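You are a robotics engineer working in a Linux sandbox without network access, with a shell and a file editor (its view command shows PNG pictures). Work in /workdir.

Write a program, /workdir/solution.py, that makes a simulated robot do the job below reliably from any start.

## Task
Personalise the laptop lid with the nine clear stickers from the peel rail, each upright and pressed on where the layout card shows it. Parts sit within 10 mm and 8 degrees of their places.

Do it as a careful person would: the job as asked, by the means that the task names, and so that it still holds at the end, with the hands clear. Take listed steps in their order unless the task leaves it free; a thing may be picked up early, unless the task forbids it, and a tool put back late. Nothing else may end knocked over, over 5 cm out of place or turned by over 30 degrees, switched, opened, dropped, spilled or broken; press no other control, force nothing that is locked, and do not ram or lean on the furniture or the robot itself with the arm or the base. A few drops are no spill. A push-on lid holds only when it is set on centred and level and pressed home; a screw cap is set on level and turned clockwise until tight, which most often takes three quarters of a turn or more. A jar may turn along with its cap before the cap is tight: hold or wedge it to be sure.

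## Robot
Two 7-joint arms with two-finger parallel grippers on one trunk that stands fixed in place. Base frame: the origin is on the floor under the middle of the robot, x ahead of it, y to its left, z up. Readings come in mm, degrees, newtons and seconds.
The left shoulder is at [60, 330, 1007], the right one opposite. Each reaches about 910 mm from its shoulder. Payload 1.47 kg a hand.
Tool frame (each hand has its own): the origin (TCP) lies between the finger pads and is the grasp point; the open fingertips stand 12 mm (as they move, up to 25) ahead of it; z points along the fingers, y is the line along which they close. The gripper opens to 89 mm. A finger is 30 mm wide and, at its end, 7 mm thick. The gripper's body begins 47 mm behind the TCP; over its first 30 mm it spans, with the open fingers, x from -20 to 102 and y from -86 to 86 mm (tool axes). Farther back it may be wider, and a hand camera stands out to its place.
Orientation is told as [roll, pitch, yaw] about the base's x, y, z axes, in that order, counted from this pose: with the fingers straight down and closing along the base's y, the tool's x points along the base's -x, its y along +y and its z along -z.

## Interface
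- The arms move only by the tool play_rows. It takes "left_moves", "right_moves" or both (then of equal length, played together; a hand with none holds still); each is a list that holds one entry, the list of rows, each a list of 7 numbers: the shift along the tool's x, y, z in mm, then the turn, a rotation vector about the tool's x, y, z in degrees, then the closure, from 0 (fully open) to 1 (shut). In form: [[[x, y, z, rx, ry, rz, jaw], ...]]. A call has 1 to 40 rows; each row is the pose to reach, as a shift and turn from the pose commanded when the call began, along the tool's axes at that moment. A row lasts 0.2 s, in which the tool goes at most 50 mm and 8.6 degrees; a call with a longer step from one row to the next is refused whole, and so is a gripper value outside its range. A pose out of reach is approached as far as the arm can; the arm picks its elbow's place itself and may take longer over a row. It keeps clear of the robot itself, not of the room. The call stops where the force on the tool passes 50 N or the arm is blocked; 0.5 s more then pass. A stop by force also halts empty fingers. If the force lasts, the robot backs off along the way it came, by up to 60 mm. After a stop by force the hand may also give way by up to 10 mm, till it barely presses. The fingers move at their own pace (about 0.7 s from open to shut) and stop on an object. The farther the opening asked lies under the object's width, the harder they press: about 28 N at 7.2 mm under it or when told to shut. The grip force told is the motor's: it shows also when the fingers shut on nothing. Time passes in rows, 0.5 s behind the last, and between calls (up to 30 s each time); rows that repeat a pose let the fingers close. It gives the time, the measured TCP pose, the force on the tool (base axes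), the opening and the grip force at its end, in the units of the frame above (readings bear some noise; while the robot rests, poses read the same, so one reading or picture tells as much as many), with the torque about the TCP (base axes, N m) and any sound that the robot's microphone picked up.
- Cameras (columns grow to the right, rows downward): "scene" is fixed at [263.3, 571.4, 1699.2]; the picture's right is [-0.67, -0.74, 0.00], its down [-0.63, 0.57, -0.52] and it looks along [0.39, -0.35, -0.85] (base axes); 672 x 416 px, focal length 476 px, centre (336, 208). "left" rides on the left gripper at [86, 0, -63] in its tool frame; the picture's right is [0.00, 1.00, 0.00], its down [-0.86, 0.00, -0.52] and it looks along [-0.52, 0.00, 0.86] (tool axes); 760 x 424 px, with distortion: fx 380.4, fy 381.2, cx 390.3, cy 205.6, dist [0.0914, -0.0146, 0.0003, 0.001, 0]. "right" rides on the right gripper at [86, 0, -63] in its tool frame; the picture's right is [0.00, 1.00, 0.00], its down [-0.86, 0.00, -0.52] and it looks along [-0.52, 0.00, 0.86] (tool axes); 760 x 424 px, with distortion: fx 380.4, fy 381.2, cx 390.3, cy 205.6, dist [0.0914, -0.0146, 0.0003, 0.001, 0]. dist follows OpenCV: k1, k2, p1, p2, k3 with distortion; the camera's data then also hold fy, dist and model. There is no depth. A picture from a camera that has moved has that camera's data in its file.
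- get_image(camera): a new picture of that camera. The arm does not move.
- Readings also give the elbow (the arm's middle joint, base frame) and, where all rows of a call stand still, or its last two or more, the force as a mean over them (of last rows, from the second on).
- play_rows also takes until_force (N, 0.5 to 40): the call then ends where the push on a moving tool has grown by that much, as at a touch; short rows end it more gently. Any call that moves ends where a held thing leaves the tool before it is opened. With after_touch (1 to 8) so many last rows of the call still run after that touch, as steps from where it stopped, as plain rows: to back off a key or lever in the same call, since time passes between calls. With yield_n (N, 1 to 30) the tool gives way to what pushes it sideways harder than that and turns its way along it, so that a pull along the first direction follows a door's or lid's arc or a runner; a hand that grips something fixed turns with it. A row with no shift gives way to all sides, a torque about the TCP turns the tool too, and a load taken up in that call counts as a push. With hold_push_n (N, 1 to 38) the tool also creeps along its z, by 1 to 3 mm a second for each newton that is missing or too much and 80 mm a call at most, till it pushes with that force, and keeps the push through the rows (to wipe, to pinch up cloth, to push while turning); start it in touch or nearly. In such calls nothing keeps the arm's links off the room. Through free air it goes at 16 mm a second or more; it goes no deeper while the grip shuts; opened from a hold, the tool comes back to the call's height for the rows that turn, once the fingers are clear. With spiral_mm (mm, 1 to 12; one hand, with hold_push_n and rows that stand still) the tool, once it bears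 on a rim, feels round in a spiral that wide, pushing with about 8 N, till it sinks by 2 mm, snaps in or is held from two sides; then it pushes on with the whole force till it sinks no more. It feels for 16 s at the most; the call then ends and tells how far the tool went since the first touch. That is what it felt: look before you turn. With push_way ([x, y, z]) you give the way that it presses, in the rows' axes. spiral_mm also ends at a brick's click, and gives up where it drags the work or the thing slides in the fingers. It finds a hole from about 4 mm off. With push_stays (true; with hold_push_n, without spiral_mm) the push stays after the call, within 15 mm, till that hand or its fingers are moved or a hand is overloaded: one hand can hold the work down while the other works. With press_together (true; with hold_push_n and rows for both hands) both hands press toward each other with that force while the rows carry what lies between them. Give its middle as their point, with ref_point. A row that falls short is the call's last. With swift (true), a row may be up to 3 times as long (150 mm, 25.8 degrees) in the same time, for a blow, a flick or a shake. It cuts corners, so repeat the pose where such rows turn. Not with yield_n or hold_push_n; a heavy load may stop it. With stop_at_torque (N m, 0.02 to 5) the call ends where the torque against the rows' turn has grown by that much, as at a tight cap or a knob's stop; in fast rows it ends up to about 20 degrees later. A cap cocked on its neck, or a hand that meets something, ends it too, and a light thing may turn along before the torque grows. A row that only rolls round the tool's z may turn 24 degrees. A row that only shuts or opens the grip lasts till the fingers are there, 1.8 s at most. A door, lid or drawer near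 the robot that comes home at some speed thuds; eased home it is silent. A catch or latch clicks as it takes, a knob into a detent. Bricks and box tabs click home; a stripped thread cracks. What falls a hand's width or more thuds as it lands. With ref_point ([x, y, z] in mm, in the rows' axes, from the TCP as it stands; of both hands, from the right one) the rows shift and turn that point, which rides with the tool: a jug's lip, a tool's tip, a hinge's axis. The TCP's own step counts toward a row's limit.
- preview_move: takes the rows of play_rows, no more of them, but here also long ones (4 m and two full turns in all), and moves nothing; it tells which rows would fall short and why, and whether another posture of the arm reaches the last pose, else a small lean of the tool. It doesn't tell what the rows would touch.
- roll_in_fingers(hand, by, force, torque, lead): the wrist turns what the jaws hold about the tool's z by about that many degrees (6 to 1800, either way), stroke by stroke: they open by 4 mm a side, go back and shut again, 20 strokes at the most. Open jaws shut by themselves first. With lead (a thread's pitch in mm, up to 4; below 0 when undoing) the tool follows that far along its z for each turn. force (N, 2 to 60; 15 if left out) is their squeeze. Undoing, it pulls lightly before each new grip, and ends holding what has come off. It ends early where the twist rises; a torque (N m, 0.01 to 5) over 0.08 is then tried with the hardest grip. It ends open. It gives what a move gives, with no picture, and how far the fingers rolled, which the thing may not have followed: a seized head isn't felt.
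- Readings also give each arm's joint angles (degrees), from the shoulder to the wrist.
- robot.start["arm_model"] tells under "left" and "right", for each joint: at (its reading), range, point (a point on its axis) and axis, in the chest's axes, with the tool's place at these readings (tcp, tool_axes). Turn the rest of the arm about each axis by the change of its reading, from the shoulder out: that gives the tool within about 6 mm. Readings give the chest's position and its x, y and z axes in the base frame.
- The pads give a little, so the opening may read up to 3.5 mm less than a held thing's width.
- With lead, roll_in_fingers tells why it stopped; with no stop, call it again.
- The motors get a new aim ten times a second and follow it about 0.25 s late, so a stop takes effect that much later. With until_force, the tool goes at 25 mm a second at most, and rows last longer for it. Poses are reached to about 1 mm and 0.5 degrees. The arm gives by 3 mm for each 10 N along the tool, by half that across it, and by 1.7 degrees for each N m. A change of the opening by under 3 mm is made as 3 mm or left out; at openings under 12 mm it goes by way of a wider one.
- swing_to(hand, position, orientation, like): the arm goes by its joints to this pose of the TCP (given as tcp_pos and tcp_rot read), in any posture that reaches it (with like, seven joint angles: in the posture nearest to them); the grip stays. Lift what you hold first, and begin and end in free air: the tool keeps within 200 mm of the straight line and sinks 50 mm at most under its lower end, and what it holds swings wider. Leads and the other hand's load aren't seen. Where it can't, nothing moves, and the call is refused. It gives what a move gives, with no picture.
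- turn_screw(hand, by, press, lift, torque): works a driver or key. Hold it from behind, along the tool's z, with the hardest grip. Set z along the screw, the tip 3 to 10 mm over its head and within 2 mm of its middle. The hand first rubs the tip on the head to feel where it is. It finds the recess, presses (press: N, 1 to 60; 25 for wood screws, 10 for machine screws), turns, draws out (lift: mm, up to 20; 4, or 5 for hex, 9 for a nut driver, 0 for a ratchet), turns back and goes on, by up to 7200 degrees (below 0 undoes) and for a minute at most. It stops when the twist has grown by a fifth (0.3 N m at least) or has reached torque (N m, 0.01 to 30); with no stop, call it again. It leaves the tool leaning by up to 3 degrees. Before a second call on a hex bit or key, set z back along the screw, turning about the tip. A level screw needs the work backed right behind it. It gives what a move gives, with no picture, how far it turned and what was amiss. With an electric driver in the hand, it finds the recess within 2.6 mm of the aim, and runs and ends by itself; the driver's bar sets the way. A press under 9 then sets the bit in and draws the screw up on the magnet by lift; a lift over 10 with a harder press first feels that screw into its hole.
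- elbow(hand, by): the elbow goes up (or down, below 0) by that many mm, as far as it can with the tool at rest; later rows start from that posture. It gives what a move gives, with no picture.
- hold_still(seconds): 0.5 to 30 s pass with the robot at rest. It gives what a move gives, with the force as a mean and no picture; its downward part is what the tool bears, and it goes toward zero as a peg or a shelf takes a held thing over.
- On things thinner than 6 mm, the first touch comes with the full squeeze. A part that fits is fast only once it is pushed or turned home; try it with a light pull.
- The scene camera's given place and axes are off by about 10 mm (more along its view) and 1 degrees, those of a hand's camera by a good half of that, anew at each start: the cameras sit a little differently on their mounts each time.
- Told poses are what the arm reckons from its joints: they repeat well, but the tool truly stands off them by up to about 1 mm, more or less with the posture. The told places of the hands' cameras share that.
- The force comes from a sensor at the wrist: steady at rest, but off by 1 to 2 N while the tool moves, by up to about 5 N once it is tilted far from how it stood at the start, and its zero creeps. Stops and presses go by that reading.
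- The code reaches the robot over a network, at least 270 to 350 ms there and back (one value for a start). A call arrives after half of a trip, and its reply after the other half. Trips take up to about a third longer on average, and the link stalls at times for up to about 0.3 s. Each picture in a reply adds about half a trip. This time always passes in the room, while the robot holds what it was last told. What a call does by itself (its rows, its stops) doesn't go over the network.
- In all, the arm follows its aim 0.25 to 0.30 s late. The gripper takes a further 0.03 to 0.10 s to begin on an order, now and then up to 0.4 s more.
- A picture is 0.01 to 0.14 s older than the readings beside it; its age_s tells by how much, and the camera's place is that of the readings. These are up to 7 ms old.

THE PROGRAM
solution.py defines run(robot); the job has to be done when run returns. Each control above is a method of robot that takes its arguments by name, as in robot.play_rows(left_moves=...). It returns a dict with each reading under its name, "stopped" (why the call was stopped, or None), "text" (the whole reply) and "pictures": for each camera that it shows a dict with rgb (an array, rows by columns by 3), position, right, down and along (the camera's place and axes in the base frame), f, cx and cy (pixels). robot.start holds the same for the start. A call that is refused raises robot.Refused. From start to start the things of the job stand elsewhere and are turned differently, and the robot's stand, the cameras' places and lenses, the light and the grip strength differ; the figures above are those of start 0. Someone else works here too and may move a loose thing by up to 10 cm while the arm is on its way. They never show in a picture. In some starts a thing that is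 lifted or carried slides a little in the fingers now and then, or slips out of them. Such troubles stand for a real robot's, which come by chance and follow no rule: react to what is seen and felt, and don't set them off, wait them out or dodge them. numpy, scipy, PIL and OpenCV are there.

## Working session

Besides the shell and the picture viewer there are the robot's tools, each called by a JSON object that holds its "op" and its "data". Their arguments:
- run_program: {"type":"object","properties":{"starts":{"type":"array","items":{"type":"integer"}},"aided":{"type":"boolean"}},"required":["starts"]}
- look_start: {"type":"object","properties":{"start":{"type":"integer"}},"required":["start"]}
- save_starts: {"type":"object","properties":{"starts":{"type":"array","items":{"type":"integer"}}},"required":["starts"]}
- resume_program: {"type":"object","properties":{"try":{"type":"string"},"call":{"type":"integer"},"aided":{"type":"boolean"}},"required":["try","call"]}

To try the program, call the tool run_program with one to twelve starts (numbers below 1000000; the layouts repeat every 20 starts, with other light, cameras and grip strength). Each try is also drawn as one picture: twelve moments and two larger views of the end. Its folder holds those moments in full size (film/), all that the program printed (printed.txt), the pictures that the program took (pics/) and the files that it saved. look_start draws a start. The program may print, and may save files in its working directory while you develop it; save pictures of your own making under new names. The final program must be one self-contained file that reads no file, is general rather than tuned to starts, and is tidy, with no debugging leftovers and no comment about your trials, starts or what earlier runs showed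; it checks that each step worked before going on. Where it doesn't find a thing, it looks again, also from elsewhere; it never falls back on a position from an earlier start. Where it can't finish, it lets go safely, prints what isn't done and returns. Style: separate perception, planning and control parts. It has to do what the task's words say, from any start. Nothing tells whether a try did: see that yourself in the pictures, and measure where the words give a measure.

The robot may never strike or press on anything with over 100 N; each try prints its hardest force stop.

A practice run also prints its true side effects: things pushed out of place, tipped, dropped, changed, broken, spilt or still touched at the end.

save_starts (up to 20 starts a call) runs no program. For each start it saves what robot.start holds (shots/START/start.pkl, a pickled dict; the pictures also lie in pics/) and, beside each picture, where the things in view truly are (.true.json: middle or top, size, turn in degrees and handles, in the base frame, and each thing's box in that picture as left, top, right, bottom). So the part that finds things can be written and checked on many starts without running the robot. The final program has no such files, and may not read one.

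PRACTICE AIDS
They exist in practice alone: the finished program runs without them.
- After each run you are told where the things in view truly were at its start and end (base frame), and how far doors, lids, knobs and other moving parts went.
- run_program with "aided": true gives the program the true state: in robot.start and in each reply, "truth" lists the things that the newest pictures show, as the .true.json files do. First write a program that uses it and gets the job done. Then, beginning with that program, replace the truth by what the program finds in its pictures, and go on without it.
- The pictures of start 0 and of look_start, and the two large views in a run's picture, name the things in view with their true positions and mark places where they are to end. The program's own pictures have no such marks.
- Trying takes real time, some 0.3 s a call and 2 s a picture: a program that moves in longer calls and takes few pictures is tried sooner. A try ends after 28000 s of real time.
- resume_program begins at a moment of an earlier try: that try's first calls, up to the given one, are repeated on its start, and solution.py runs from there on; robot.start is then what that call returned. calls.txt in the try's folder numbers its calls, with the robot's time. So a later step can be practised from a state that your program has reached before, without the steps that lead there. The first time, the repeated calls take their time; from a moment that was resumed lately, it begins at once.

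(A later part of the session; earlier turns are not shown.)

```bash
cd /workdir/dev; ls; wc -l src/*; cat mk2.sh; cat src/10_geometry.py src/40_plan.py
```

```text
ag.py
d1.py
e1.py
e10.py
e11.py
e12.py
e13.py
e14.py
e15.py
e16.py
e17.py
e18.py
e19.py
e2.py
e20.py
e21.py
e22.py
e23.py
e24.py
e25.py
e26.py
e3.py
e4.py
e5.py
e6.py
e7.py
e8.py
e9.py
ed.py
ev.py
exp.py
exp2.py
kin.py
layouts.py
lib.py
mk.sh
mk2.sh
mont.py
oldlay.py
reach.py
rp.py
show.py
spy.py
src
src_v1
sum.sh
t1.py
t10.py
t11.py
t12.py
t13.py
t14.py
t15.py
t16.py
t17.py
t18.py
t19.py
t2.py
t3.py
t4.py
t5.py
t6.py
t7.py
t8.py
t9.py
t9b.py
tol.py
two.py
v.py
vis.py
  173 src/10_geometry.py
  100 src/20_picture.py
   71 src/25_features.py
  223 src/30_card.py
   72 src/35_rail.py
  141 src/40_plan.py
  118 src/50_control.py
  343 src/60_task.py
 1241 total
#!/bin/bash
cat /workdir/dev/src/*.py "$@" > /workdir/solution.py
"""Put the clear stickers from the peel rail on the laptop lid, as the layout card shows them.

The left hand's camera reads the card and ties it to the lid by the print that both show. Each
sticker is pinched at its overhanging end, peeled off, rolled down on its place, released under
pressure and rubbed flat. Where the left arm cannot do both the pick and the laying, the right hand
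peels the sticker and hands it over.
"""
import itertools
from collections import Counter
from dataclasses import dataclass

import cv2
import numpy as np
from scipy.ndimage import gaussian_filter, maximum_filter1d
from scipy.optimize import least_squares, linear_sum_assignment
from scipy.spatial.transform import Rotation

# ----------------------------------------------------------------------------
# Dimensions and geometry (mm, degrees, newtons; base frame unless stated)
# ----------------------------------------------------------------------------

UP = np.array([0.0, 0.0, 1.0])
FINGERS_DOWN = np.diag([-1.0, 1.0, -1.0])       # tool axes at roll = pitch = yaw = 0
FINGERTIP = 24.2                                # from the TCP to the nearly shut tips
FINGER_THICKNESS = 7.0
FULL_OPENING = 89.0
SHOULDER_CLEARANCE = 262.0                      # of a wrist from the other arm's shoulder
CAMERA_SEAT = np.array([86.0, 0.0, -63.0])      # hand camera, tool frame
CAMERA_CLEAR_RAY = np.array([-0.40, 0.0, 0.917])

STICKER_COUNT = 9
STICKER_LENGTH = 52.0
STICKER_WIDTH = 38.0
TAB = STICKER_LENGTH / 3                        # the end part that folds up in the fingers
GRIP_DEPTH = 13.5                               # how much of the tab the fingers take
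PLACE_TOLERANCE = (10.0, 8.0)
WORK_HEIGHT = 790.0                             # rough level of lid and rail, for the first search
CARD_FACING = np.array([-0.88, 0.0, 0.475])     # rough normal of a card that leans back and faces the robot


class Trouble(Exception):
    """A step did not work out."""


def turn(axis, degrees):
    return Rotation.from_euler(axis, degrees, degrees=True).as_matrix()


def heading_vector(heading):
    return turn("z", heading)[:, 0]


def heading_of(vector):
    return float(np.degrees(np.arctan2(vector[1], vector[0])))


def wrapped(degrees):
    return (degrees + 180.0) % 360.0 - 180.0


def hand_axes(heading, dip, spin):
    """Fingers point along `heading`, `dip` below level.

    `spin` puts the camera behind (0), to the right (90), ahead (180) or to the left (-90).
    """
    return turn("z", heading) @ turn("y", dip - 90) @ turn("z", spin) @ FINGERS_DOWN


@dataclass
class Pose:
    position: np.ndarray
    axes: np.ndarray

    def shifted(self, shift):
        return Pose(self.position + shift, self.axes)

    def turn_to(self, other):
        """Rotation vector to the other pose, in this pose's axes."""
        return Rotation.from_matrix(self.axes.T @ other.axes).as_rotvec(degrees=True)

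    def is_near(self, other, mm, degrees):
        return (np.linalg.norm(other.position - self.position) < mm
                and np.linalg.norm(self.turn_to(other)) < degrees)


@dataclass
class Spot:
    """A place on a level surface, with the heading that is 'up' for what lies there."""
    position: np.ndarray
    heading: float

    def point(self, ahead, left):
        return self.position + turn("z", self.heading) @ [ahead, left, 0.0]

    def moved(self, ahead, left, degrees=0.0):
        return Spot(self.point(ahead, left), wrapped(self.heading + degrees))

    def offset_of(self, other):
        """(ahead, left, degrees) that lead from this spot to the other."""
        ahead, left, _ = turn("z", -self.heading) @ (other.position - self.position)
        return np.array([ahead, left, wrapped(other.heading - self.heading)])

    def is_near(self, other, mm, degrees):
        offset = self.offset_of(other)
        return np.hypot(*offset[:2]) < mm and abs(offset[2]) < degrees


class Kinematics:
    """The joints of one arm, from the model that the robot tells."""

    def __init__(self, start, side):
        model = start["arm_model"][side]
        chest, origin = np.array(start["chest axes"]).T, np.array(start["chest position"])
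        self.rest = np.array(model["at"], float)
        self.limits = np.array(model["range"], float)
        self.limits[3, 0] = 28.0        # the elbow is never stretched out
        self.limits[5, 0] = 0.0         # the wrist bends one way only, so that no move has to flip it
        self.points = np.array(model["point"]) @ chest.T + origin
        self.shoulder, self.other_shoulder = self.points[1], self.points[1] * [1, -1, 1]
        axes = np.array(model["axis"]) @ chest.T
        self.axes = axes / np.linalg.norm(axes, axis=1, keepdims=True)
        tool_axes = Rotation.from_matrix(chest @ np.array(model["tool_axes"]).T).as_matrix()
        self.tool = Pose(chest @ model["tcp"] + origin, tool_axes)

    def forward(self, joints):
        """The tool's pose, the Jacobian (turns weighted as a 300 mm lever) and the wrist's place."""
        turns = Rotation.from_rotvec(self.axes * (joints - self.rest)[:, None], degrees=True).as_matrix()
        rotation, shift = np.eye(3), np.zeros(3)
        points, axes = np.empty((7, 3)), np.empty((7, 3))
        for i in range(7):
            points[i], axes[i] = rotation @ self.points[i] + shift, rotation @ self.axes[i]
            rotation = rotation @ turns[i]
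            shift = points[i] - rotation @ self.points[i]
        pose = Pose(rotation @ self.tool.position + shift, rotation @ self.tool.axes)
        return pose, np.vstack([np.cross(axes, pose.position - points).T, 300 * axes.T]), points[5]

    def solve(self, goal, seed):
        """Joint angles for a pose, by damped least squares from a seed; or None."""
        joints, (lowest, highest) = np.array(seed, float), (self.limits + [8, -8]).T
        for _ in range(40):
            pose, jacobian, wrist = self.forward(joints)
            error = np.r_[goal.position - pose.position, 300 * cv2.Rodrigues(goal.axes @ pose.axes.T)[0].ravel()]
            if np.abs(error).max() < 0.5:
                return joints if np.linalg.norm(wrist - self.other_shoulder) > SHOULDER_CLEARANCE else None
            for _ in range(2):
                step = np.degrees(jacobian.T @ np.linalg.solve(jacobian @ jacobian.T + 100 * np.eye(6), error))
                jacobian[:, np.where(step > 0, joints >= highest, joints <= lowest)] = 0
            joints = np.clip(joints + step * 30 / max(np.abs(step).max(), 30), lowest, highest)
        return None

    def strain(self, joints):
        """Low for postures far from the joints' ends and from singularities, with the elbow up."""
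        room = np.minimum(joints - self.limits[:, 0], self.limits[:, 1] - joints)
        dexterity = np.linalg.svd(self.forward(joints)[1], compute_uv=False)[-1]
        return np.sum((15 / room) ** 2) + (60 / dexterity) ** 2 + (joints[2] / 50) ** 2

    def posture(self, poses, current=None):
        """Easiest joint angles at the first pose from which the others follow, or None."""
        base = heading_of(poses[0].position - self.shoulder) * self.axes[0, 2]
        best, lowest = None, np.inf
        for wrist, roll in itertools.product((-140, -70, 0, 70, 140), (-110, 0, 110)):
            chain = [np.array([base, 10, 0, 110, wrist, 60 - abs(wrist) / 4, roll], float)]
            for pose in poses:
                chain.append(self.solve(pose, chain[-1]))
                if chain[-1] is None:
                    break
            else:
                cost = max(self.strain(joints) for joints in chain[1:])
                if current is not None:
                    cost += np.abs(chain[1] - current).max() / 150
                if cost < lowest:
                    best, lowest = chain[1], cost
        return best


# ----------------------------------------------------------------------------
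# Planning
# ----------------------------------------------------------------------------

PICK_DIPS = (30, 42)
LAY_DIPS = (95, 92, 100, 105)           # past upright, so that the leading finger lands on the sticker first
MAKESHIFT_LAY_DIPS = (88, 82, 75, 68, 62, 57)
RIGHT_ARM_REST = Pose(np.array([180.0, -830.0, 1070.0]), hand_axes(-80, 90, -90))
MEETING_PLACE = np.array([430.0, 0.0, 1020.0])
HAND_OVER_GAP = 26.0                    # between the two hands' fingertips, so that each holds one tab

# First looks over the table: point looked at, distance, heading of the hand.
CARD_SEARCH = (([740, 310], 520, 0), ([740, 450], 560, 15), ([760, 80], 560, -10), ([720, -200], 560, -30))
RAIL_SEARCH = (([610, -130], 450, -20), ([640, -230], 540, -30), ([520, -80], 540, -20), ([650, 150], 560, 0))

# Views that calibrate the camera over the lid: distance, dip, spin, how far off the middle of the picture.
CALIBRATION_VIEWS = ((300, 80, 25, 0.0), (250, 75, 90, 0.4), (170, 85, 90, -0.5),
                     (260, 62, 180, 0.0), (180, 65, 180, 0.4), (210, 75, 250, 0.5))


def view_of(target, distance, axes, aside=0.0):
    """The pose from which the hand's camera sees the target past the fingers."""
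    return Pose(target - axes @ (CAMERA_SEAT + distance * (CAMERA_CLEAR_RAY + [0, aside, 0])), axes)


def views_of(target, distance, heading, dip, spin, aside=0.0):
    """That pose and stand-ins for it, for the case that it is out of reach."""
    return [view_of(target, distance + lean * 2, hand_axes(heading, dip - lean, spin + more), aside)
            for lean in (0, 10, 20, 30) for more in (0, 12, 25)]


def rail_views(line, left_end, right_end):
    """Choices of poses for close views of a row that reaches so far to the left and right of `line`."""
    middle, quarter = (left_end + right_end) / 2, (left_end - right_end) / 4
    return [views_of(line.point(0, middle + quarter), 250, line.heading, 90, 10),
            views_of(line.point(0, middle - quarter), 270, line.heading - 25, 85, 25),
            views_of(line.point(0, middle - 1.5 * quarter), 300, line.heading - 60, 65, 25)]


def lid_views(point):
    """Choices of poses for wide views of a point on the lid, from several sides on account of glare."""
    return [views_of(point, distance, 0, dip, spin)
            for distance, dip, spin in ((400, 70, 180), (300, 70, 20), (300, 80, 90))]


def fingertips_at(point, axes):
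    return Pose(point - FINGERTIP * axes[:, 2], axes)


def fold_of(sticker):
    """Where the tab at the near end of a sticker folds up."""
    return sticker.moved(TAB - STICKER_LENGTH / 2, 0)


def pinch_pose(fold, dip, spin, depth=GRIP_DEPTH):
    """The hand's pose when it holds the tab that rises from this fold."""
    axes = hand_axes(fold.heading, dip, spin)
    return fingertips_at(fold.position - (TAB - depth) * axes[:, 2], axes)


class Peel:
    """The way to pinch the end of a sticker that overhangs the rail, and to peel it off."""

    def __init__(self, sticker, dip, spin):
        creep = (dip - PICK_DIPS[0]) / 6        # a steeper pinch draws the tab out a little as it shuts
        self.sticker, grip = sticker, pinch_pose(fold_of(sticker), dip, spin, GRIP_DEPTH + creep)
        along, ahead = grip.axes[:, 2], heading_vector(sticker.heading)
        self.ready = grip.shifted(35 * UP - 45 * along)
        self.entry = self.ready.shifted(50 * UP)
        self.approach = [grip.shifted(-back * along) for back in (30, 15, 0, 0, 0)]
        self.lift = [grip.shifted(up * UP + on * ahead) for up, on in ((5, 0), (15, 3), (40, 10), (80, 10), (115, -10))]
        self.key_poses = [self.entry, grip, self.lift[-1]]


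def meeting_poses(side):
    """A hand's poses well before and at a hand-over; the sticker stands on edge, so that it cannot droop."""
    axes = hand_axes(90, 5, 180) if side == "right" else hand_axes(-90, -5, 180)
    meeting = fingertips_at(MEETING_PLACE - HAND_OVER_GAP / 2 * axes[:, 2], axes)
    return [meeting.shifted(-220 * axes[:, 2]), meeting]


@dataclass(frozen=True)
class Fetch:
    """Which hand peels a sticker, and how. After a hand-over the left hand holds it by its upper end."""
    side: str
    dip: float
    spin: float

    @property
    def by_top(self):
        return self.side == "right"

    @property
    def free_rows(self):
        """The rows of the motif that the left hand's fingers leave in view."""
        half = round(STICKER_LENGTH * Motif.SCALE / 2)
        return slice(half, None) if self.by_top else slice(half)


class LayDown:
    """The way to roll a sticker down from its free end, to let go of it and to rub it."""

    def __init__(self, place, fetch, dip, lid):
        lying = place.moved(0, 0, 180) if fetch.by_top else place
        self.ahead = ahead = heading_vector(lying.heading)
        self.pins = dip > 85        # whether the leading finger lands on the sticker, which else slips on a little
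        fold, spin = fold_of(lying).moved(-1 if self.pins else -2.5, 0), -fetch.spin if fetch.by_top else fetch.spin
        self.down = down = pinch_pose(fold, dip, spin)

        # The free end lands a little beyond its place and is drawn back, since slack film jams under the fingers.
        first_dip = min(dip, LAY_DIPS[0])
        on, up = 2 * TAB * (1 - np.cos(np.radians(first_dip))), 2 * TAB * np.sin(np.radians(first_dip))
        stations = ((first_dip, on + 18, up + 6), (first_dip, on + 3, up - 5), (dip, 4, 11), (dip, 0, 2))
        self.roll = [pinch_pose(fold, held_at, spin).shifted(on * ahead + up * UP) for held_at, on, up in stations]
        self.outlook = view_of(lid.position, 270, turn("y", -10) @ down.axes)
        self.hover = down.shifted(90 * UP + 30 * ahead)
        self.key_poses = [self.outlook, self.hover, self.roll[0], down, down.shifted(-30 * ahead)]

        # The lower edge of the shut fingertips rubs the middle of the sticker, then its whole face.
        edge, end, side = np.sign(dip - 90) * FINGER_THICKNESS, STICKER_LENGTH / 2 - 4, 4
        stops = ((0, 0), (end, 0), (end, side), (-end, side), (-end, -side), (end, -side))
        self.strokes = [fingertips_at(lying.point(on - edge, left), down.axes) for on, left in stops]


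def plan_lay_down(kinematics, place, fetch, lid, dips=LAY_DIPS):
    """The first way to lay the sticker that the arm can reach, or None."""
    ways = (LayDown(place, fetch, dip, lid) for dip in dips)
    return next((way for way in ways if kinematics.posture(way.key_poses) is not None), None)


def plan_fetch(kinematics, sticker, place, lid, ruled_out):
    """The simplest way to get a sticker into the left hand such that it can then be laid."""
    for lay_dips in (LAY_DIPS, MAKESHIFT_LAY_DIPS):
        for side, spin, dip in itertools.product(("left", "right"), (90, -90), PICK_DIPS):
            fetch = Fetch(side, dip, spin)
            if (fetch not in ruled_out and kinematics[side].posture(Peel(sticker, dip, spin).key_poses) is not None
                    and plan_lay_down(kinematics["left"], place, fetch, lid, lay_dips) is not None):
                return fetch
    raise Trouble("neither hand can reach it")
```

```bash
cd /workdir/dev; cat src/50_control.py src/60_task.py
```

```text
# ----------------------------------------------------------------------------
# Control
# ----------------------------------------------------------------------------

class OutOfReach(Trouble):
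    """An arm did not get to a pose."""


class Arm:
    """Moves one hand in base-frame poses; `readings` are the robot's latest, shared by both arms."""

    def __init__(self, robot, side, readings):
        self.robot, self.side, self.readings = robot, side, readings
        self.kinematics = Kinematics(robot.start, side)
        self.mount = Mount()
        self.opening = FULL_OPENING

    def reading(self, name):
        return self.readings[f"{self.side}_{name}"]

    @property
    def pose(self):
        return Pose(np.array(self.reading("tcp_pos"), float), turn("xyz", self.reading("tcp_rot")) @ FINGERS_DOWN)

    @property
    def joints(self):
        return np.array(self.reading("joint angles"), float)

    def holds_film(self):
        return self.opening == 0 and self.reading("width") > 0.15

    def photograph(self):
        return Picture(self.robot.get_image(camera=self.side)["pictures"][self.side], self.mount)

    def command(self, control, **arguments):
        try:
            self.readings.update(control(**arguments))
        except self.robot.Refused as refusal:
            raise OutOfReach(f"a move of the {self.side} arm was refused ({refusal})") from refusal

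    def follow(self, way, step=40.0, opening=None, **options):
        """Go through the poses of `way` in rows of at most `step`, while the fingers go to `opening`."""
        opening = self.opening if opening is None else opening
        start = last = self.pose
        rows = []
        for goal in way:
            shift, rotation = goal.position - last.position, last.turn_to(goal)
            count = int(max(np.linalg.norm(shift) / step, np.linalg.norm(rotation) / 8)) + 1
            for share in np.arange(1, count + 1) / count:
                here = Pose(last.position + share * shift,
                            last.axes @ Rotation.from_rotvec(share * rotation, degrees=True).as_matrix())
                rows.append([*(start.axes.T @ (here.position - start.position)).tolist(),
                             *start.turn_to(here).tolist(), 1 - opening / FULL_OPENING])
            last = goal
        self.command(self.robot.play_rows, **{f"{self.side}_moves": [rows]}, **options)
        self.opening = opening

    def press(self, force, way=None, **options):
        """Push straight down with that force, on the spot or along `way`."""
        self.follow(way or [self.pose] * 7, hold_push_n=force, push_way=(self.pose.axes.T @ -UP).tolist(), **options)

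    def stroke(self, force, way, step):
        """Push down along `way`, taken level from where the hand is; what a stop cuts short is made up."""
        for _ in range(3):
            level = self.pose.position[2]
            self.press(force, [pose.shifted((level - pose.position[2]) * UP) for pose in way], step=step)
            if np.linalg.norm((self.pose.position - way[-1].position)[:2]) < 4:
                return

    def move(self, way, step=40.0):
        """Follow `way` through free air and make sure that the hand has come to its end."""
        self.follow(way, step)
        for _ in range(2):
            may_go_on = self.pose.is_near(way[-1], 25, 8) or "left the tool" in (self.readings["stopped"] or "")
            if may_go_on and not self.pose.is_near(way[-1], 1.5, 1) and not self.is_pushing():
                self.follow([way[-1]] * 2)
        if not self.pose.is_near(way[-1], 4, 2):
            raise OutOfReach(f"the {self.side} hand did not reach its pose")

    def is_pushing(self):
        return np.linalg.norm(self.reading("wrist_force")) > 10

    def rise_to(self, height):
        if self.pose.position[2] < height:
            self.follow([self.pose.shifted((height - self.pose.position[2]) * UP)], step=20)

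    def set_opening(self, opening):
        if opening != self.opening:
            self.follow([self.pose], opening=opening)

    def first_reachable(self, poses):
        return next((pose for pose in poses if self.kinematics.posture([pose]) is not None), poses[-1])

    def travel(self, poses):
        """Go through free air to the first pose, in a posture from which the others can follow."""
        posture = self.kinematics.posture(poses, self.joints)
        if posture is None:
            raise OutOfReach(f"a pose is out of the {self.side} arm's reach")
        self.swing(poses[0], posture)
        if not self.pose.is_near(poses[0], 4, 2):
            self.move(poses[:1])

    def swing(self, goal, posture, splits=2):
        """Swing by the joints; a swing that is too wide for one go is made in halves."""
        angles = Rotation.from_matrix(goal.axes @ FINGERS_DOWN).as_euler("xyz", degrees=True)
        try:
            self.command(self.robot.swing_to, hand=self.side, position=goal.position.tolist(),
                         orientation=angles.tolist(), like=posture.tolist())
        except OutOfReach:
            if not splits:
                return self.move([goal])
            halfway = (self.joints + posture) / 2
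            stop = self.kinematics.forward(halfway)[0]
            stop.position[2] = max(stop.position[2], goal.position[2], self.pose.position[2])
            self.swing(stop, halfway, splits - 1)
            self.swing(goal, posture, splits - 1)


ATTEMPTS = 5
CLEAR_HEIGHT = WORK_HEIGHT + 130
PINCH_OPENING = 38.0
RELEASE_OPENING = 16.0
LIGHT_FORCE = 4.0
TOUCH_FORCE = 5.0
TACK_FORCE = 12.0
RUB_FORCE = 15.0
ARM_GIVE = 1.0              # mm per newton that a rise must make up before a push is gone
LAYING_TOLERANCE = 5.0


class Job:
    def __init__(self, robot):
        readings = dict(robot.start)
        self.left, self.right = Arm(robot, "left", readings), Arm(robot, "right", readings)
        self.arms = {"left": self.left, "right": self.right}
        self.lid = None
        self.motifs = []
        self.on_rail = {}           # motif: its spot, as last seen
        self.laid = set()
        self.ruled_out = set()      # ways to fetch that an arm did not manage
        self.last_peel = None       # arm and way

    # Looking

    def look(self, choices):
        self.left.travel([self.left.first_reachable(choices)])
        return self.left.photograph()

    def study_lid_and_card(self):
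        """Find the card and the lid, calibrate the camera over the lid, and read the layout."""
        trouble = Trouble("no layout card was found")
        for attempt, (point, distance, heading) in enumerate(2 * CARD_SEARCH):
            try:
                self.left.rise_to(CLEAR_HEIGHT)
                self.left.set_opening(FULL_OPENING)
                overview = self.look(views_of(np.r_[point, WORK_HEIGHT], distance, heading, 85, 15))
                card = find_card(overview)
                if card is not None:
                    return self.read_card(overview, card, 270 + 15 * attempt)
            except Trouble as error:
                trouble = error
        raise trouble

    def read_card(self, overview, rough_card, distance):
        sides = [self.look(views_of(rough_card, distance + 20, heading, 68, 10)) for heading in (-22, 22)]
        card = fit_card(sides, rough_card)
        middle = overview.hits([overview.project(rough_card)], card.centre, card.normal)[0]
        front = self.look(views_of(middle, distance, heading_of(-card.normal), 60, 0))

        rough_print = find_print(front, card, overview)
        if rough_print is None:
            wider = self.look(views_of(np.r_[middle[:2] - [250, 0], WORK_HEIGHT], 560, 0, 90, 15))
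            rough_print = find_print(front, card, wider)
        if rough_print is None:
            raise Trouble("the lid that the card shows was not found")
        views = [self.look(views_of(rough_print, reach, 0, dip, spin, aside))
                 for reach, dip, spin, aside in CALIBRATION_VIEWS]
        on_lid = self.feel_lid(np.r_[rough_print[:2], calibrate(self.left.mount, views, rough_print)])
        calibrate(self.left.mount, views, on_lid, height_known=True)
        self.lid = Lid(views[3], on_lid, front, fit_card(sides + [front], middle))
        self.motifs = read_layout(front, self.lid)

    def feel_lid(self, point):
        """The point at the height where the fingertips meet the lid."""
        arm, touch = self.left, fingertips_at(point, hand_axes(0, 90, 90))
        arm.set_opening(0)
        arm.travel([touch.shifted(100 * UP), touch])
        arm.move([touch.shifted(40 * UP), touch.shifted(10 * UP)], step=20)
        arm.press(TOUCH_FORCE, [arm.pose] * 12)
        error = arm.pose.position[2] - touch.position[2]
        arm.rise_to(CLEAR_HEIGHT)
        if abs(error) > 8:
            raise Trouble("the lid is not at the height where it was seen")
        return point + error * UP

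    def survey_rail(self, motifs):
        """Find those stickers on the rail; looks from elsewhere while some stay unseen."""
        self.on_rail = {}
        self.left.set_opening(FULL_OPENING)
        for point, distance, heading in RAIL_SEARCH:
            try:
                overview = self.look(views_of(np.r_[point, WORK_HEIGHT], distance, heading, 85, 20))
                rough = list(find_row(overview, motifs, self.lid).values())
                if rough:
                    lefts = [rough[0].offset_of(spot)[1] for spot in rough]
                    views = [self.look(choices) for choices in rail_views(rough[0], max(lefts), min(lefts))]
                    self.on_rail = max(measure_row(views, motifs, rough[0]), self.on_rail, key=len)
            except Trouble:
                continue
            if len(self.on_rail) == len(motifs):
                return

    def track_lid(self, picture, reach=120):
        """Take over the lid's place from a picture; tells whether the picture showed it."""
        spot = self.lid.locate(picture, reach)
        if spot is not None and not spot.is_near(self.lid.spot, 1.5, 0.7):
            self.lid.spot = spot
        return spot is not None

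    def search_lid(self):
        if not any(self.track_lid(self.look(choices), 220) for choices in lid_views(self.lid.spot.position)):
            raise Trouble("the lid was not found again")

    def unconfirmed(self, motifs):
        """Those stickers that no look, from here or from other sides, shows lying at their places."""
        missing = list(motifs)

        def tick_off(picture):
            self.track_lid(picture)
            missing[:] = [motif for motif in missing if not lies_in_place(picture, motif, self.lid.place_of(motif))]

        tick_off(self.left.photograph())
        for motif in motifs:
            for choices in lid_views(self.lid.place_of(motif).position):
                if motif in missing:
                    tick_off(self.look(choices))
        return missing

    # Fetching

    def fetch(self, motif, leeway):
        """Get a sticker from the rail into the left hand."""
        sticker = self.on_rail[motif]
        fetch = plan_fetch({side: arm.kinematics for side, arm in self.arms.items()}, sticker,
                           self.lid.place_of(motif), self.lid.spot, self.ruled_out)
        try:
            self.peel(self.arms[fetch.side], motif, Peel(sticker, fetch.dip, fetch.spin), leeway)
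        except OutOfReach:
            self.ruled_out.add(fetch)
            raise
        del self.on_rail[motif]
        if fetch.side == "right":
            self.hand_over(self.right, self.left)
            self.right.travel([RIGHT_ARM_REST])
        return fetch

    def watch(self, sticker):
        """Take the left hand to where it sees a sticker on the rail and is out of the right hand's way."""
        self.left.set_opening(FULL_OPENING)
        self.left.travel([self.left.first_reachable(views_of(sticker.position, 340, sticker.heading - 75, 60, 10))])

    def peel(self, arm, motif, way, leeway):
        """Pinch the sticker and lift it off the rail, if a last look shows it within `leeway` of its spot."""
        sticker = way.sticker
        if arm is self.right:
            self.watch(sticker)
        arm.set_opening(PINCH_OPENING)
        arm.travel(way.key_poses)
        arm.move([way.ready])
        score, seen = match_motif(self.left.photograph(), motif, sticker, 14)
        if score < GOOD_MATCH - 0.02 * leeway or not seen.is_near(sticker, leeway, 1):
            raise Trouble("it no longer lies where it was seen")
        arm.move(way.approach)
        arm.set_opening(0)
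        self.last_peel = arm, way
        arm.move(way.lift)
        if not arm.holds_film():
            raise Trouble("the fingers missed it")

    def hand_over(self, giver, taker):
        (giver_back, give), (taker_back, take) = meeting_poses(giver.side), meeting_poses(taker.side)
        left_is_further_in = self.left.pose.position[1] < -self.right.pose.position[1]
        for arm in (self.left, self.right) if left_is_further_in else (self.right, self.left):
            arm.travel(meeting_poses(arm.side))
        giver.move([give])
        for opening in (PINCH_OPENING, 60, FULL_OPENING):
            if not giver.holds_film():
                raise Trouble(f"it slipped out of the {giver.side} hand")
            taker.set_opening(opening)
            taker.move([take, take], step=25)
            taker.set_opening(0)
            if taker.holds_film():
                giver.set_opening(PINCH_OPENING)
                return giver.move([giver_back], step=15)
            taker.set_opening(opening)
            taker.move([taker_back])
        raise Trouble(f"the {taker.side} hand missed it")

    def put_back(self):
        """Return the sticker in hand to where it was peeled off."""
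        arm, way = self.last_peel
        if not arm.holds_film():
            self.hand_over(self.left, arm)
        if arm is self.right:
            self.watch(way.sticker)
        arm.travel(way.key_poses[::-1])
        arm.move(way.lift[::-1] + way.approach[-1:], step=20)
        arm.set_opening(PINCH_OPENING)
        arm.move(way.approach[::-1] + [way.ready, way.entry], step=15)

    # Placing

    def plan_laying(self, motif, fetch, correction):
        place = self.lid.place_of(motif).moved(*correction)
        way = plan_lay_down(self.left.kinematics, place, fetch, self.lid.spot, LAY_DIPS + MAKESHIFT_LAY_DIPS)
        if way is None:
            raise Trouble("its place is out of reach")
        return way

    def hover_over(self, motif, fetch, correction=(0, 0)):
        """Bring the hand over a sticker's place, with looks at the lid; gives the way down and the last picture."""
        arm = self.left
        for _ in range(ATTEMPTS):
            lid, way = self.lid.spot, self.plan_laying(motif, fetch, correction)
            arm.travel(way.key_poses)
            if not self.track_lid(arm.photograph()):
                self.search_lid()
            elif self.lid.spot.is_near(lid, 10, 4):
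                arm.move([way.hover])
                picture = arm.photograph()
                self.track_lid(picture)
                if self.lid.spot is lid:
                    return way, picture
                arm.rise_to(way.outlook.position[2])
        raise Trouble("the lid does not keep still")

    def touch_down(self, way):
        """Roll the sticker down and press its fold on the lid; tells whether the hand got there."""
        arm = self.left
        if not arm.holds_film():
            raise Trouble("it slipped out of the fingers")
        arm.move(2 * way.roll[:1])
        arm.follow(way.roll[1:], step=8, until_force=TACK_FORCE)
        if arm.pose.is_near(way.down, 12, 3):
            arm.press(TACK_FORCE if way.pins else LIGHT_FORCE)
        return arm.pose.is_near(way.down, 9, 3)

    def lay(self, motif, fetch):
        """Lay the sticker on its place; while the fingers still hold it, a look tells whether to lay it anew."""
        arm, correction = self.left, np.zeros(2)
        for attempts_left in (3, 2, 1, 0):
            way, before = self.hover_over(motif, fetch, correction)
            if self.touch_down(way):
                place, after = self.lid.place_of(motif), arm.photograph()
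                if not attempts_left:
                    return way
                if lid_kept_still(before, after, place):
                    score, seen = match_motif(after, motif, place, 15, range(-6, 7, 3), fetch.free_rows)
                    miss = place.offset_of(seen)[:2]
                    if score < GOOD_MATCH or np.linalg.norm(miss) < LAYING_TOLERANCE:
                        return way
                    correction -= miss
            arm.move([pose for pose in way.roll[::-1] if pose.position[2] > arm.pose.position[2]] + [way.hover])
        raise Trouble("it did not come down on the lid")

    def release(self, way):
        """Open, stick the sticker fast with the leading finger, then draw back just above it to fold the tab down."""
        arm, force = self.left, LIGHT_FORCE
        arm.press(force, [arm.pose] * 5, opening=RELEASE_OPENING)
        if way.pins:
            arm.press(force := RUB_FORCE)
        clear = arm.pose.shifted(ARM_GIVE * force * UP)
        arm.follow([clear, clear, clear.shifted(-30 * way.ahead)], step=3)
        arm.follow([arm.pose.shifted(24 * UP - 5 * way.ahead)], step=8)
        arm.set_opening(0)
        if arm.holds_film():
            raise Trouble("it stuck to the fingers")

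    def rub_down(self, way):
        """Rub the sticker flat; tells whether the fingertips met the lid for that."""
        arm, (middle, *strokes) = self.left, way.strokes
        arm.move([middle.shifted(18 * UP), middle.shifted(4 * UP)], step=15)
        arm.press(TOUCH_FORCE)
        on_lid = arm.pose.position[2] > middle.position[2] - 5
        if on_lid:
            arm.press(RUB_FORCE)
            arm.stroke(RUB_FORCE, strokes, step=5)
        arm.rise_to(middle.position[2] + 25)
        arm.move([way.hover], step=30)
        return on_lid

    def apply(self, motif, leeway):
        fetch = self.fetch(motif, leeway)
        way = self.lay(motif, fetch)
        self.release(way)
        self.laid.add(motif)
        lid = self.lid.spot
        if not self.rub_down(way) or self.unconfirmed([motif]) or not self.lid.spot.is_near(lid, 4, 2):
            self.rub_down(self.hover_over(motif, fetch)[0])
        self.left.rise_to(CLEAR_HEIGHT + 30)

    # The whole job

    def recover(self):
        """Get both hands clear and empty."""
        for arm in self.arms.values():
            arm.rise_to(CLEAR_HEIGHT)
        if any(arm.holds_film() for arm in self.arms.values()):
            self.put_back()
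        if not self.right.pose.is_near(RIGHT_ARM_REST, 30, 30):
            self.right.travel([RIGHT_ARM_REST])

    def stretch_for(self, motif):
        return np.linalg.norm(self.lid.place_of(motif).position - self.left.kinematics.shoulder)

    def apply_all(self):
        """Put the stickers on, from the far side of the lid to the near one."""
        setbacks = Counter()
        while waiting := [motif for motif in self.motifs if motif not in self.laid and setbacks[motif] < ATTEMPTS]:
            if not self.on_rail.keys() & waiting:
                self.survey_rail([motif for motif in self.motifs if motif not in self.laid])
            if not self.on_rail.keys() & waiting:
                raise Trouble(f"{len(waiting)} of the stickers were not found on the rail")
            motif = max(self.on_rail.keys() & waiting, key=self.stretch_for)
            try:
                self.apply(motif, leeway=4 + 2 * setbacks[motif])
                self.ruled_out.clear()
            except Trouble as trouble:
                print(f"Setback with {motif}: {trouble}.")
                setbacks[motif] += 1
                if motif not in self.on_rail or not isinstance(trouble, OutOfReach):
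                    self.on_rail = {}
                self.recover()

    def do(self):
        try:
            self.right.travel([RIGHT_ARM_REST])
            self.study_lid_and_card()
            self.apply_all()
        except Trouble as trouble:
            print(f"Cannot go on: {trouble}.")
        for arm in self.arms.values():
            arm.rise_to(CLEAR_HEIGHT)
        if not self.laid:
            raise Trouble("no sticker was put on")
        self.search_lid()
        laid = [motif for motif in self.motifs if motif in self.laid]
        faults = ([f"{motif} was not put on" for motif in self.motifs if motif not in laid]
                  + [f"{motif} is not seen at its place" for motif in self.unconfirmed(laid)])
        if faults:
            raise Trouble("; ".join(faults))


def run(robot):
    try:
        Job(robot).do()
        print(f"Done: all {STICKER_COUNT} stickers are pressed on where the card shows them.")
    except Trouble as trouble:
        print(f"Not done: {trouble}.")
```

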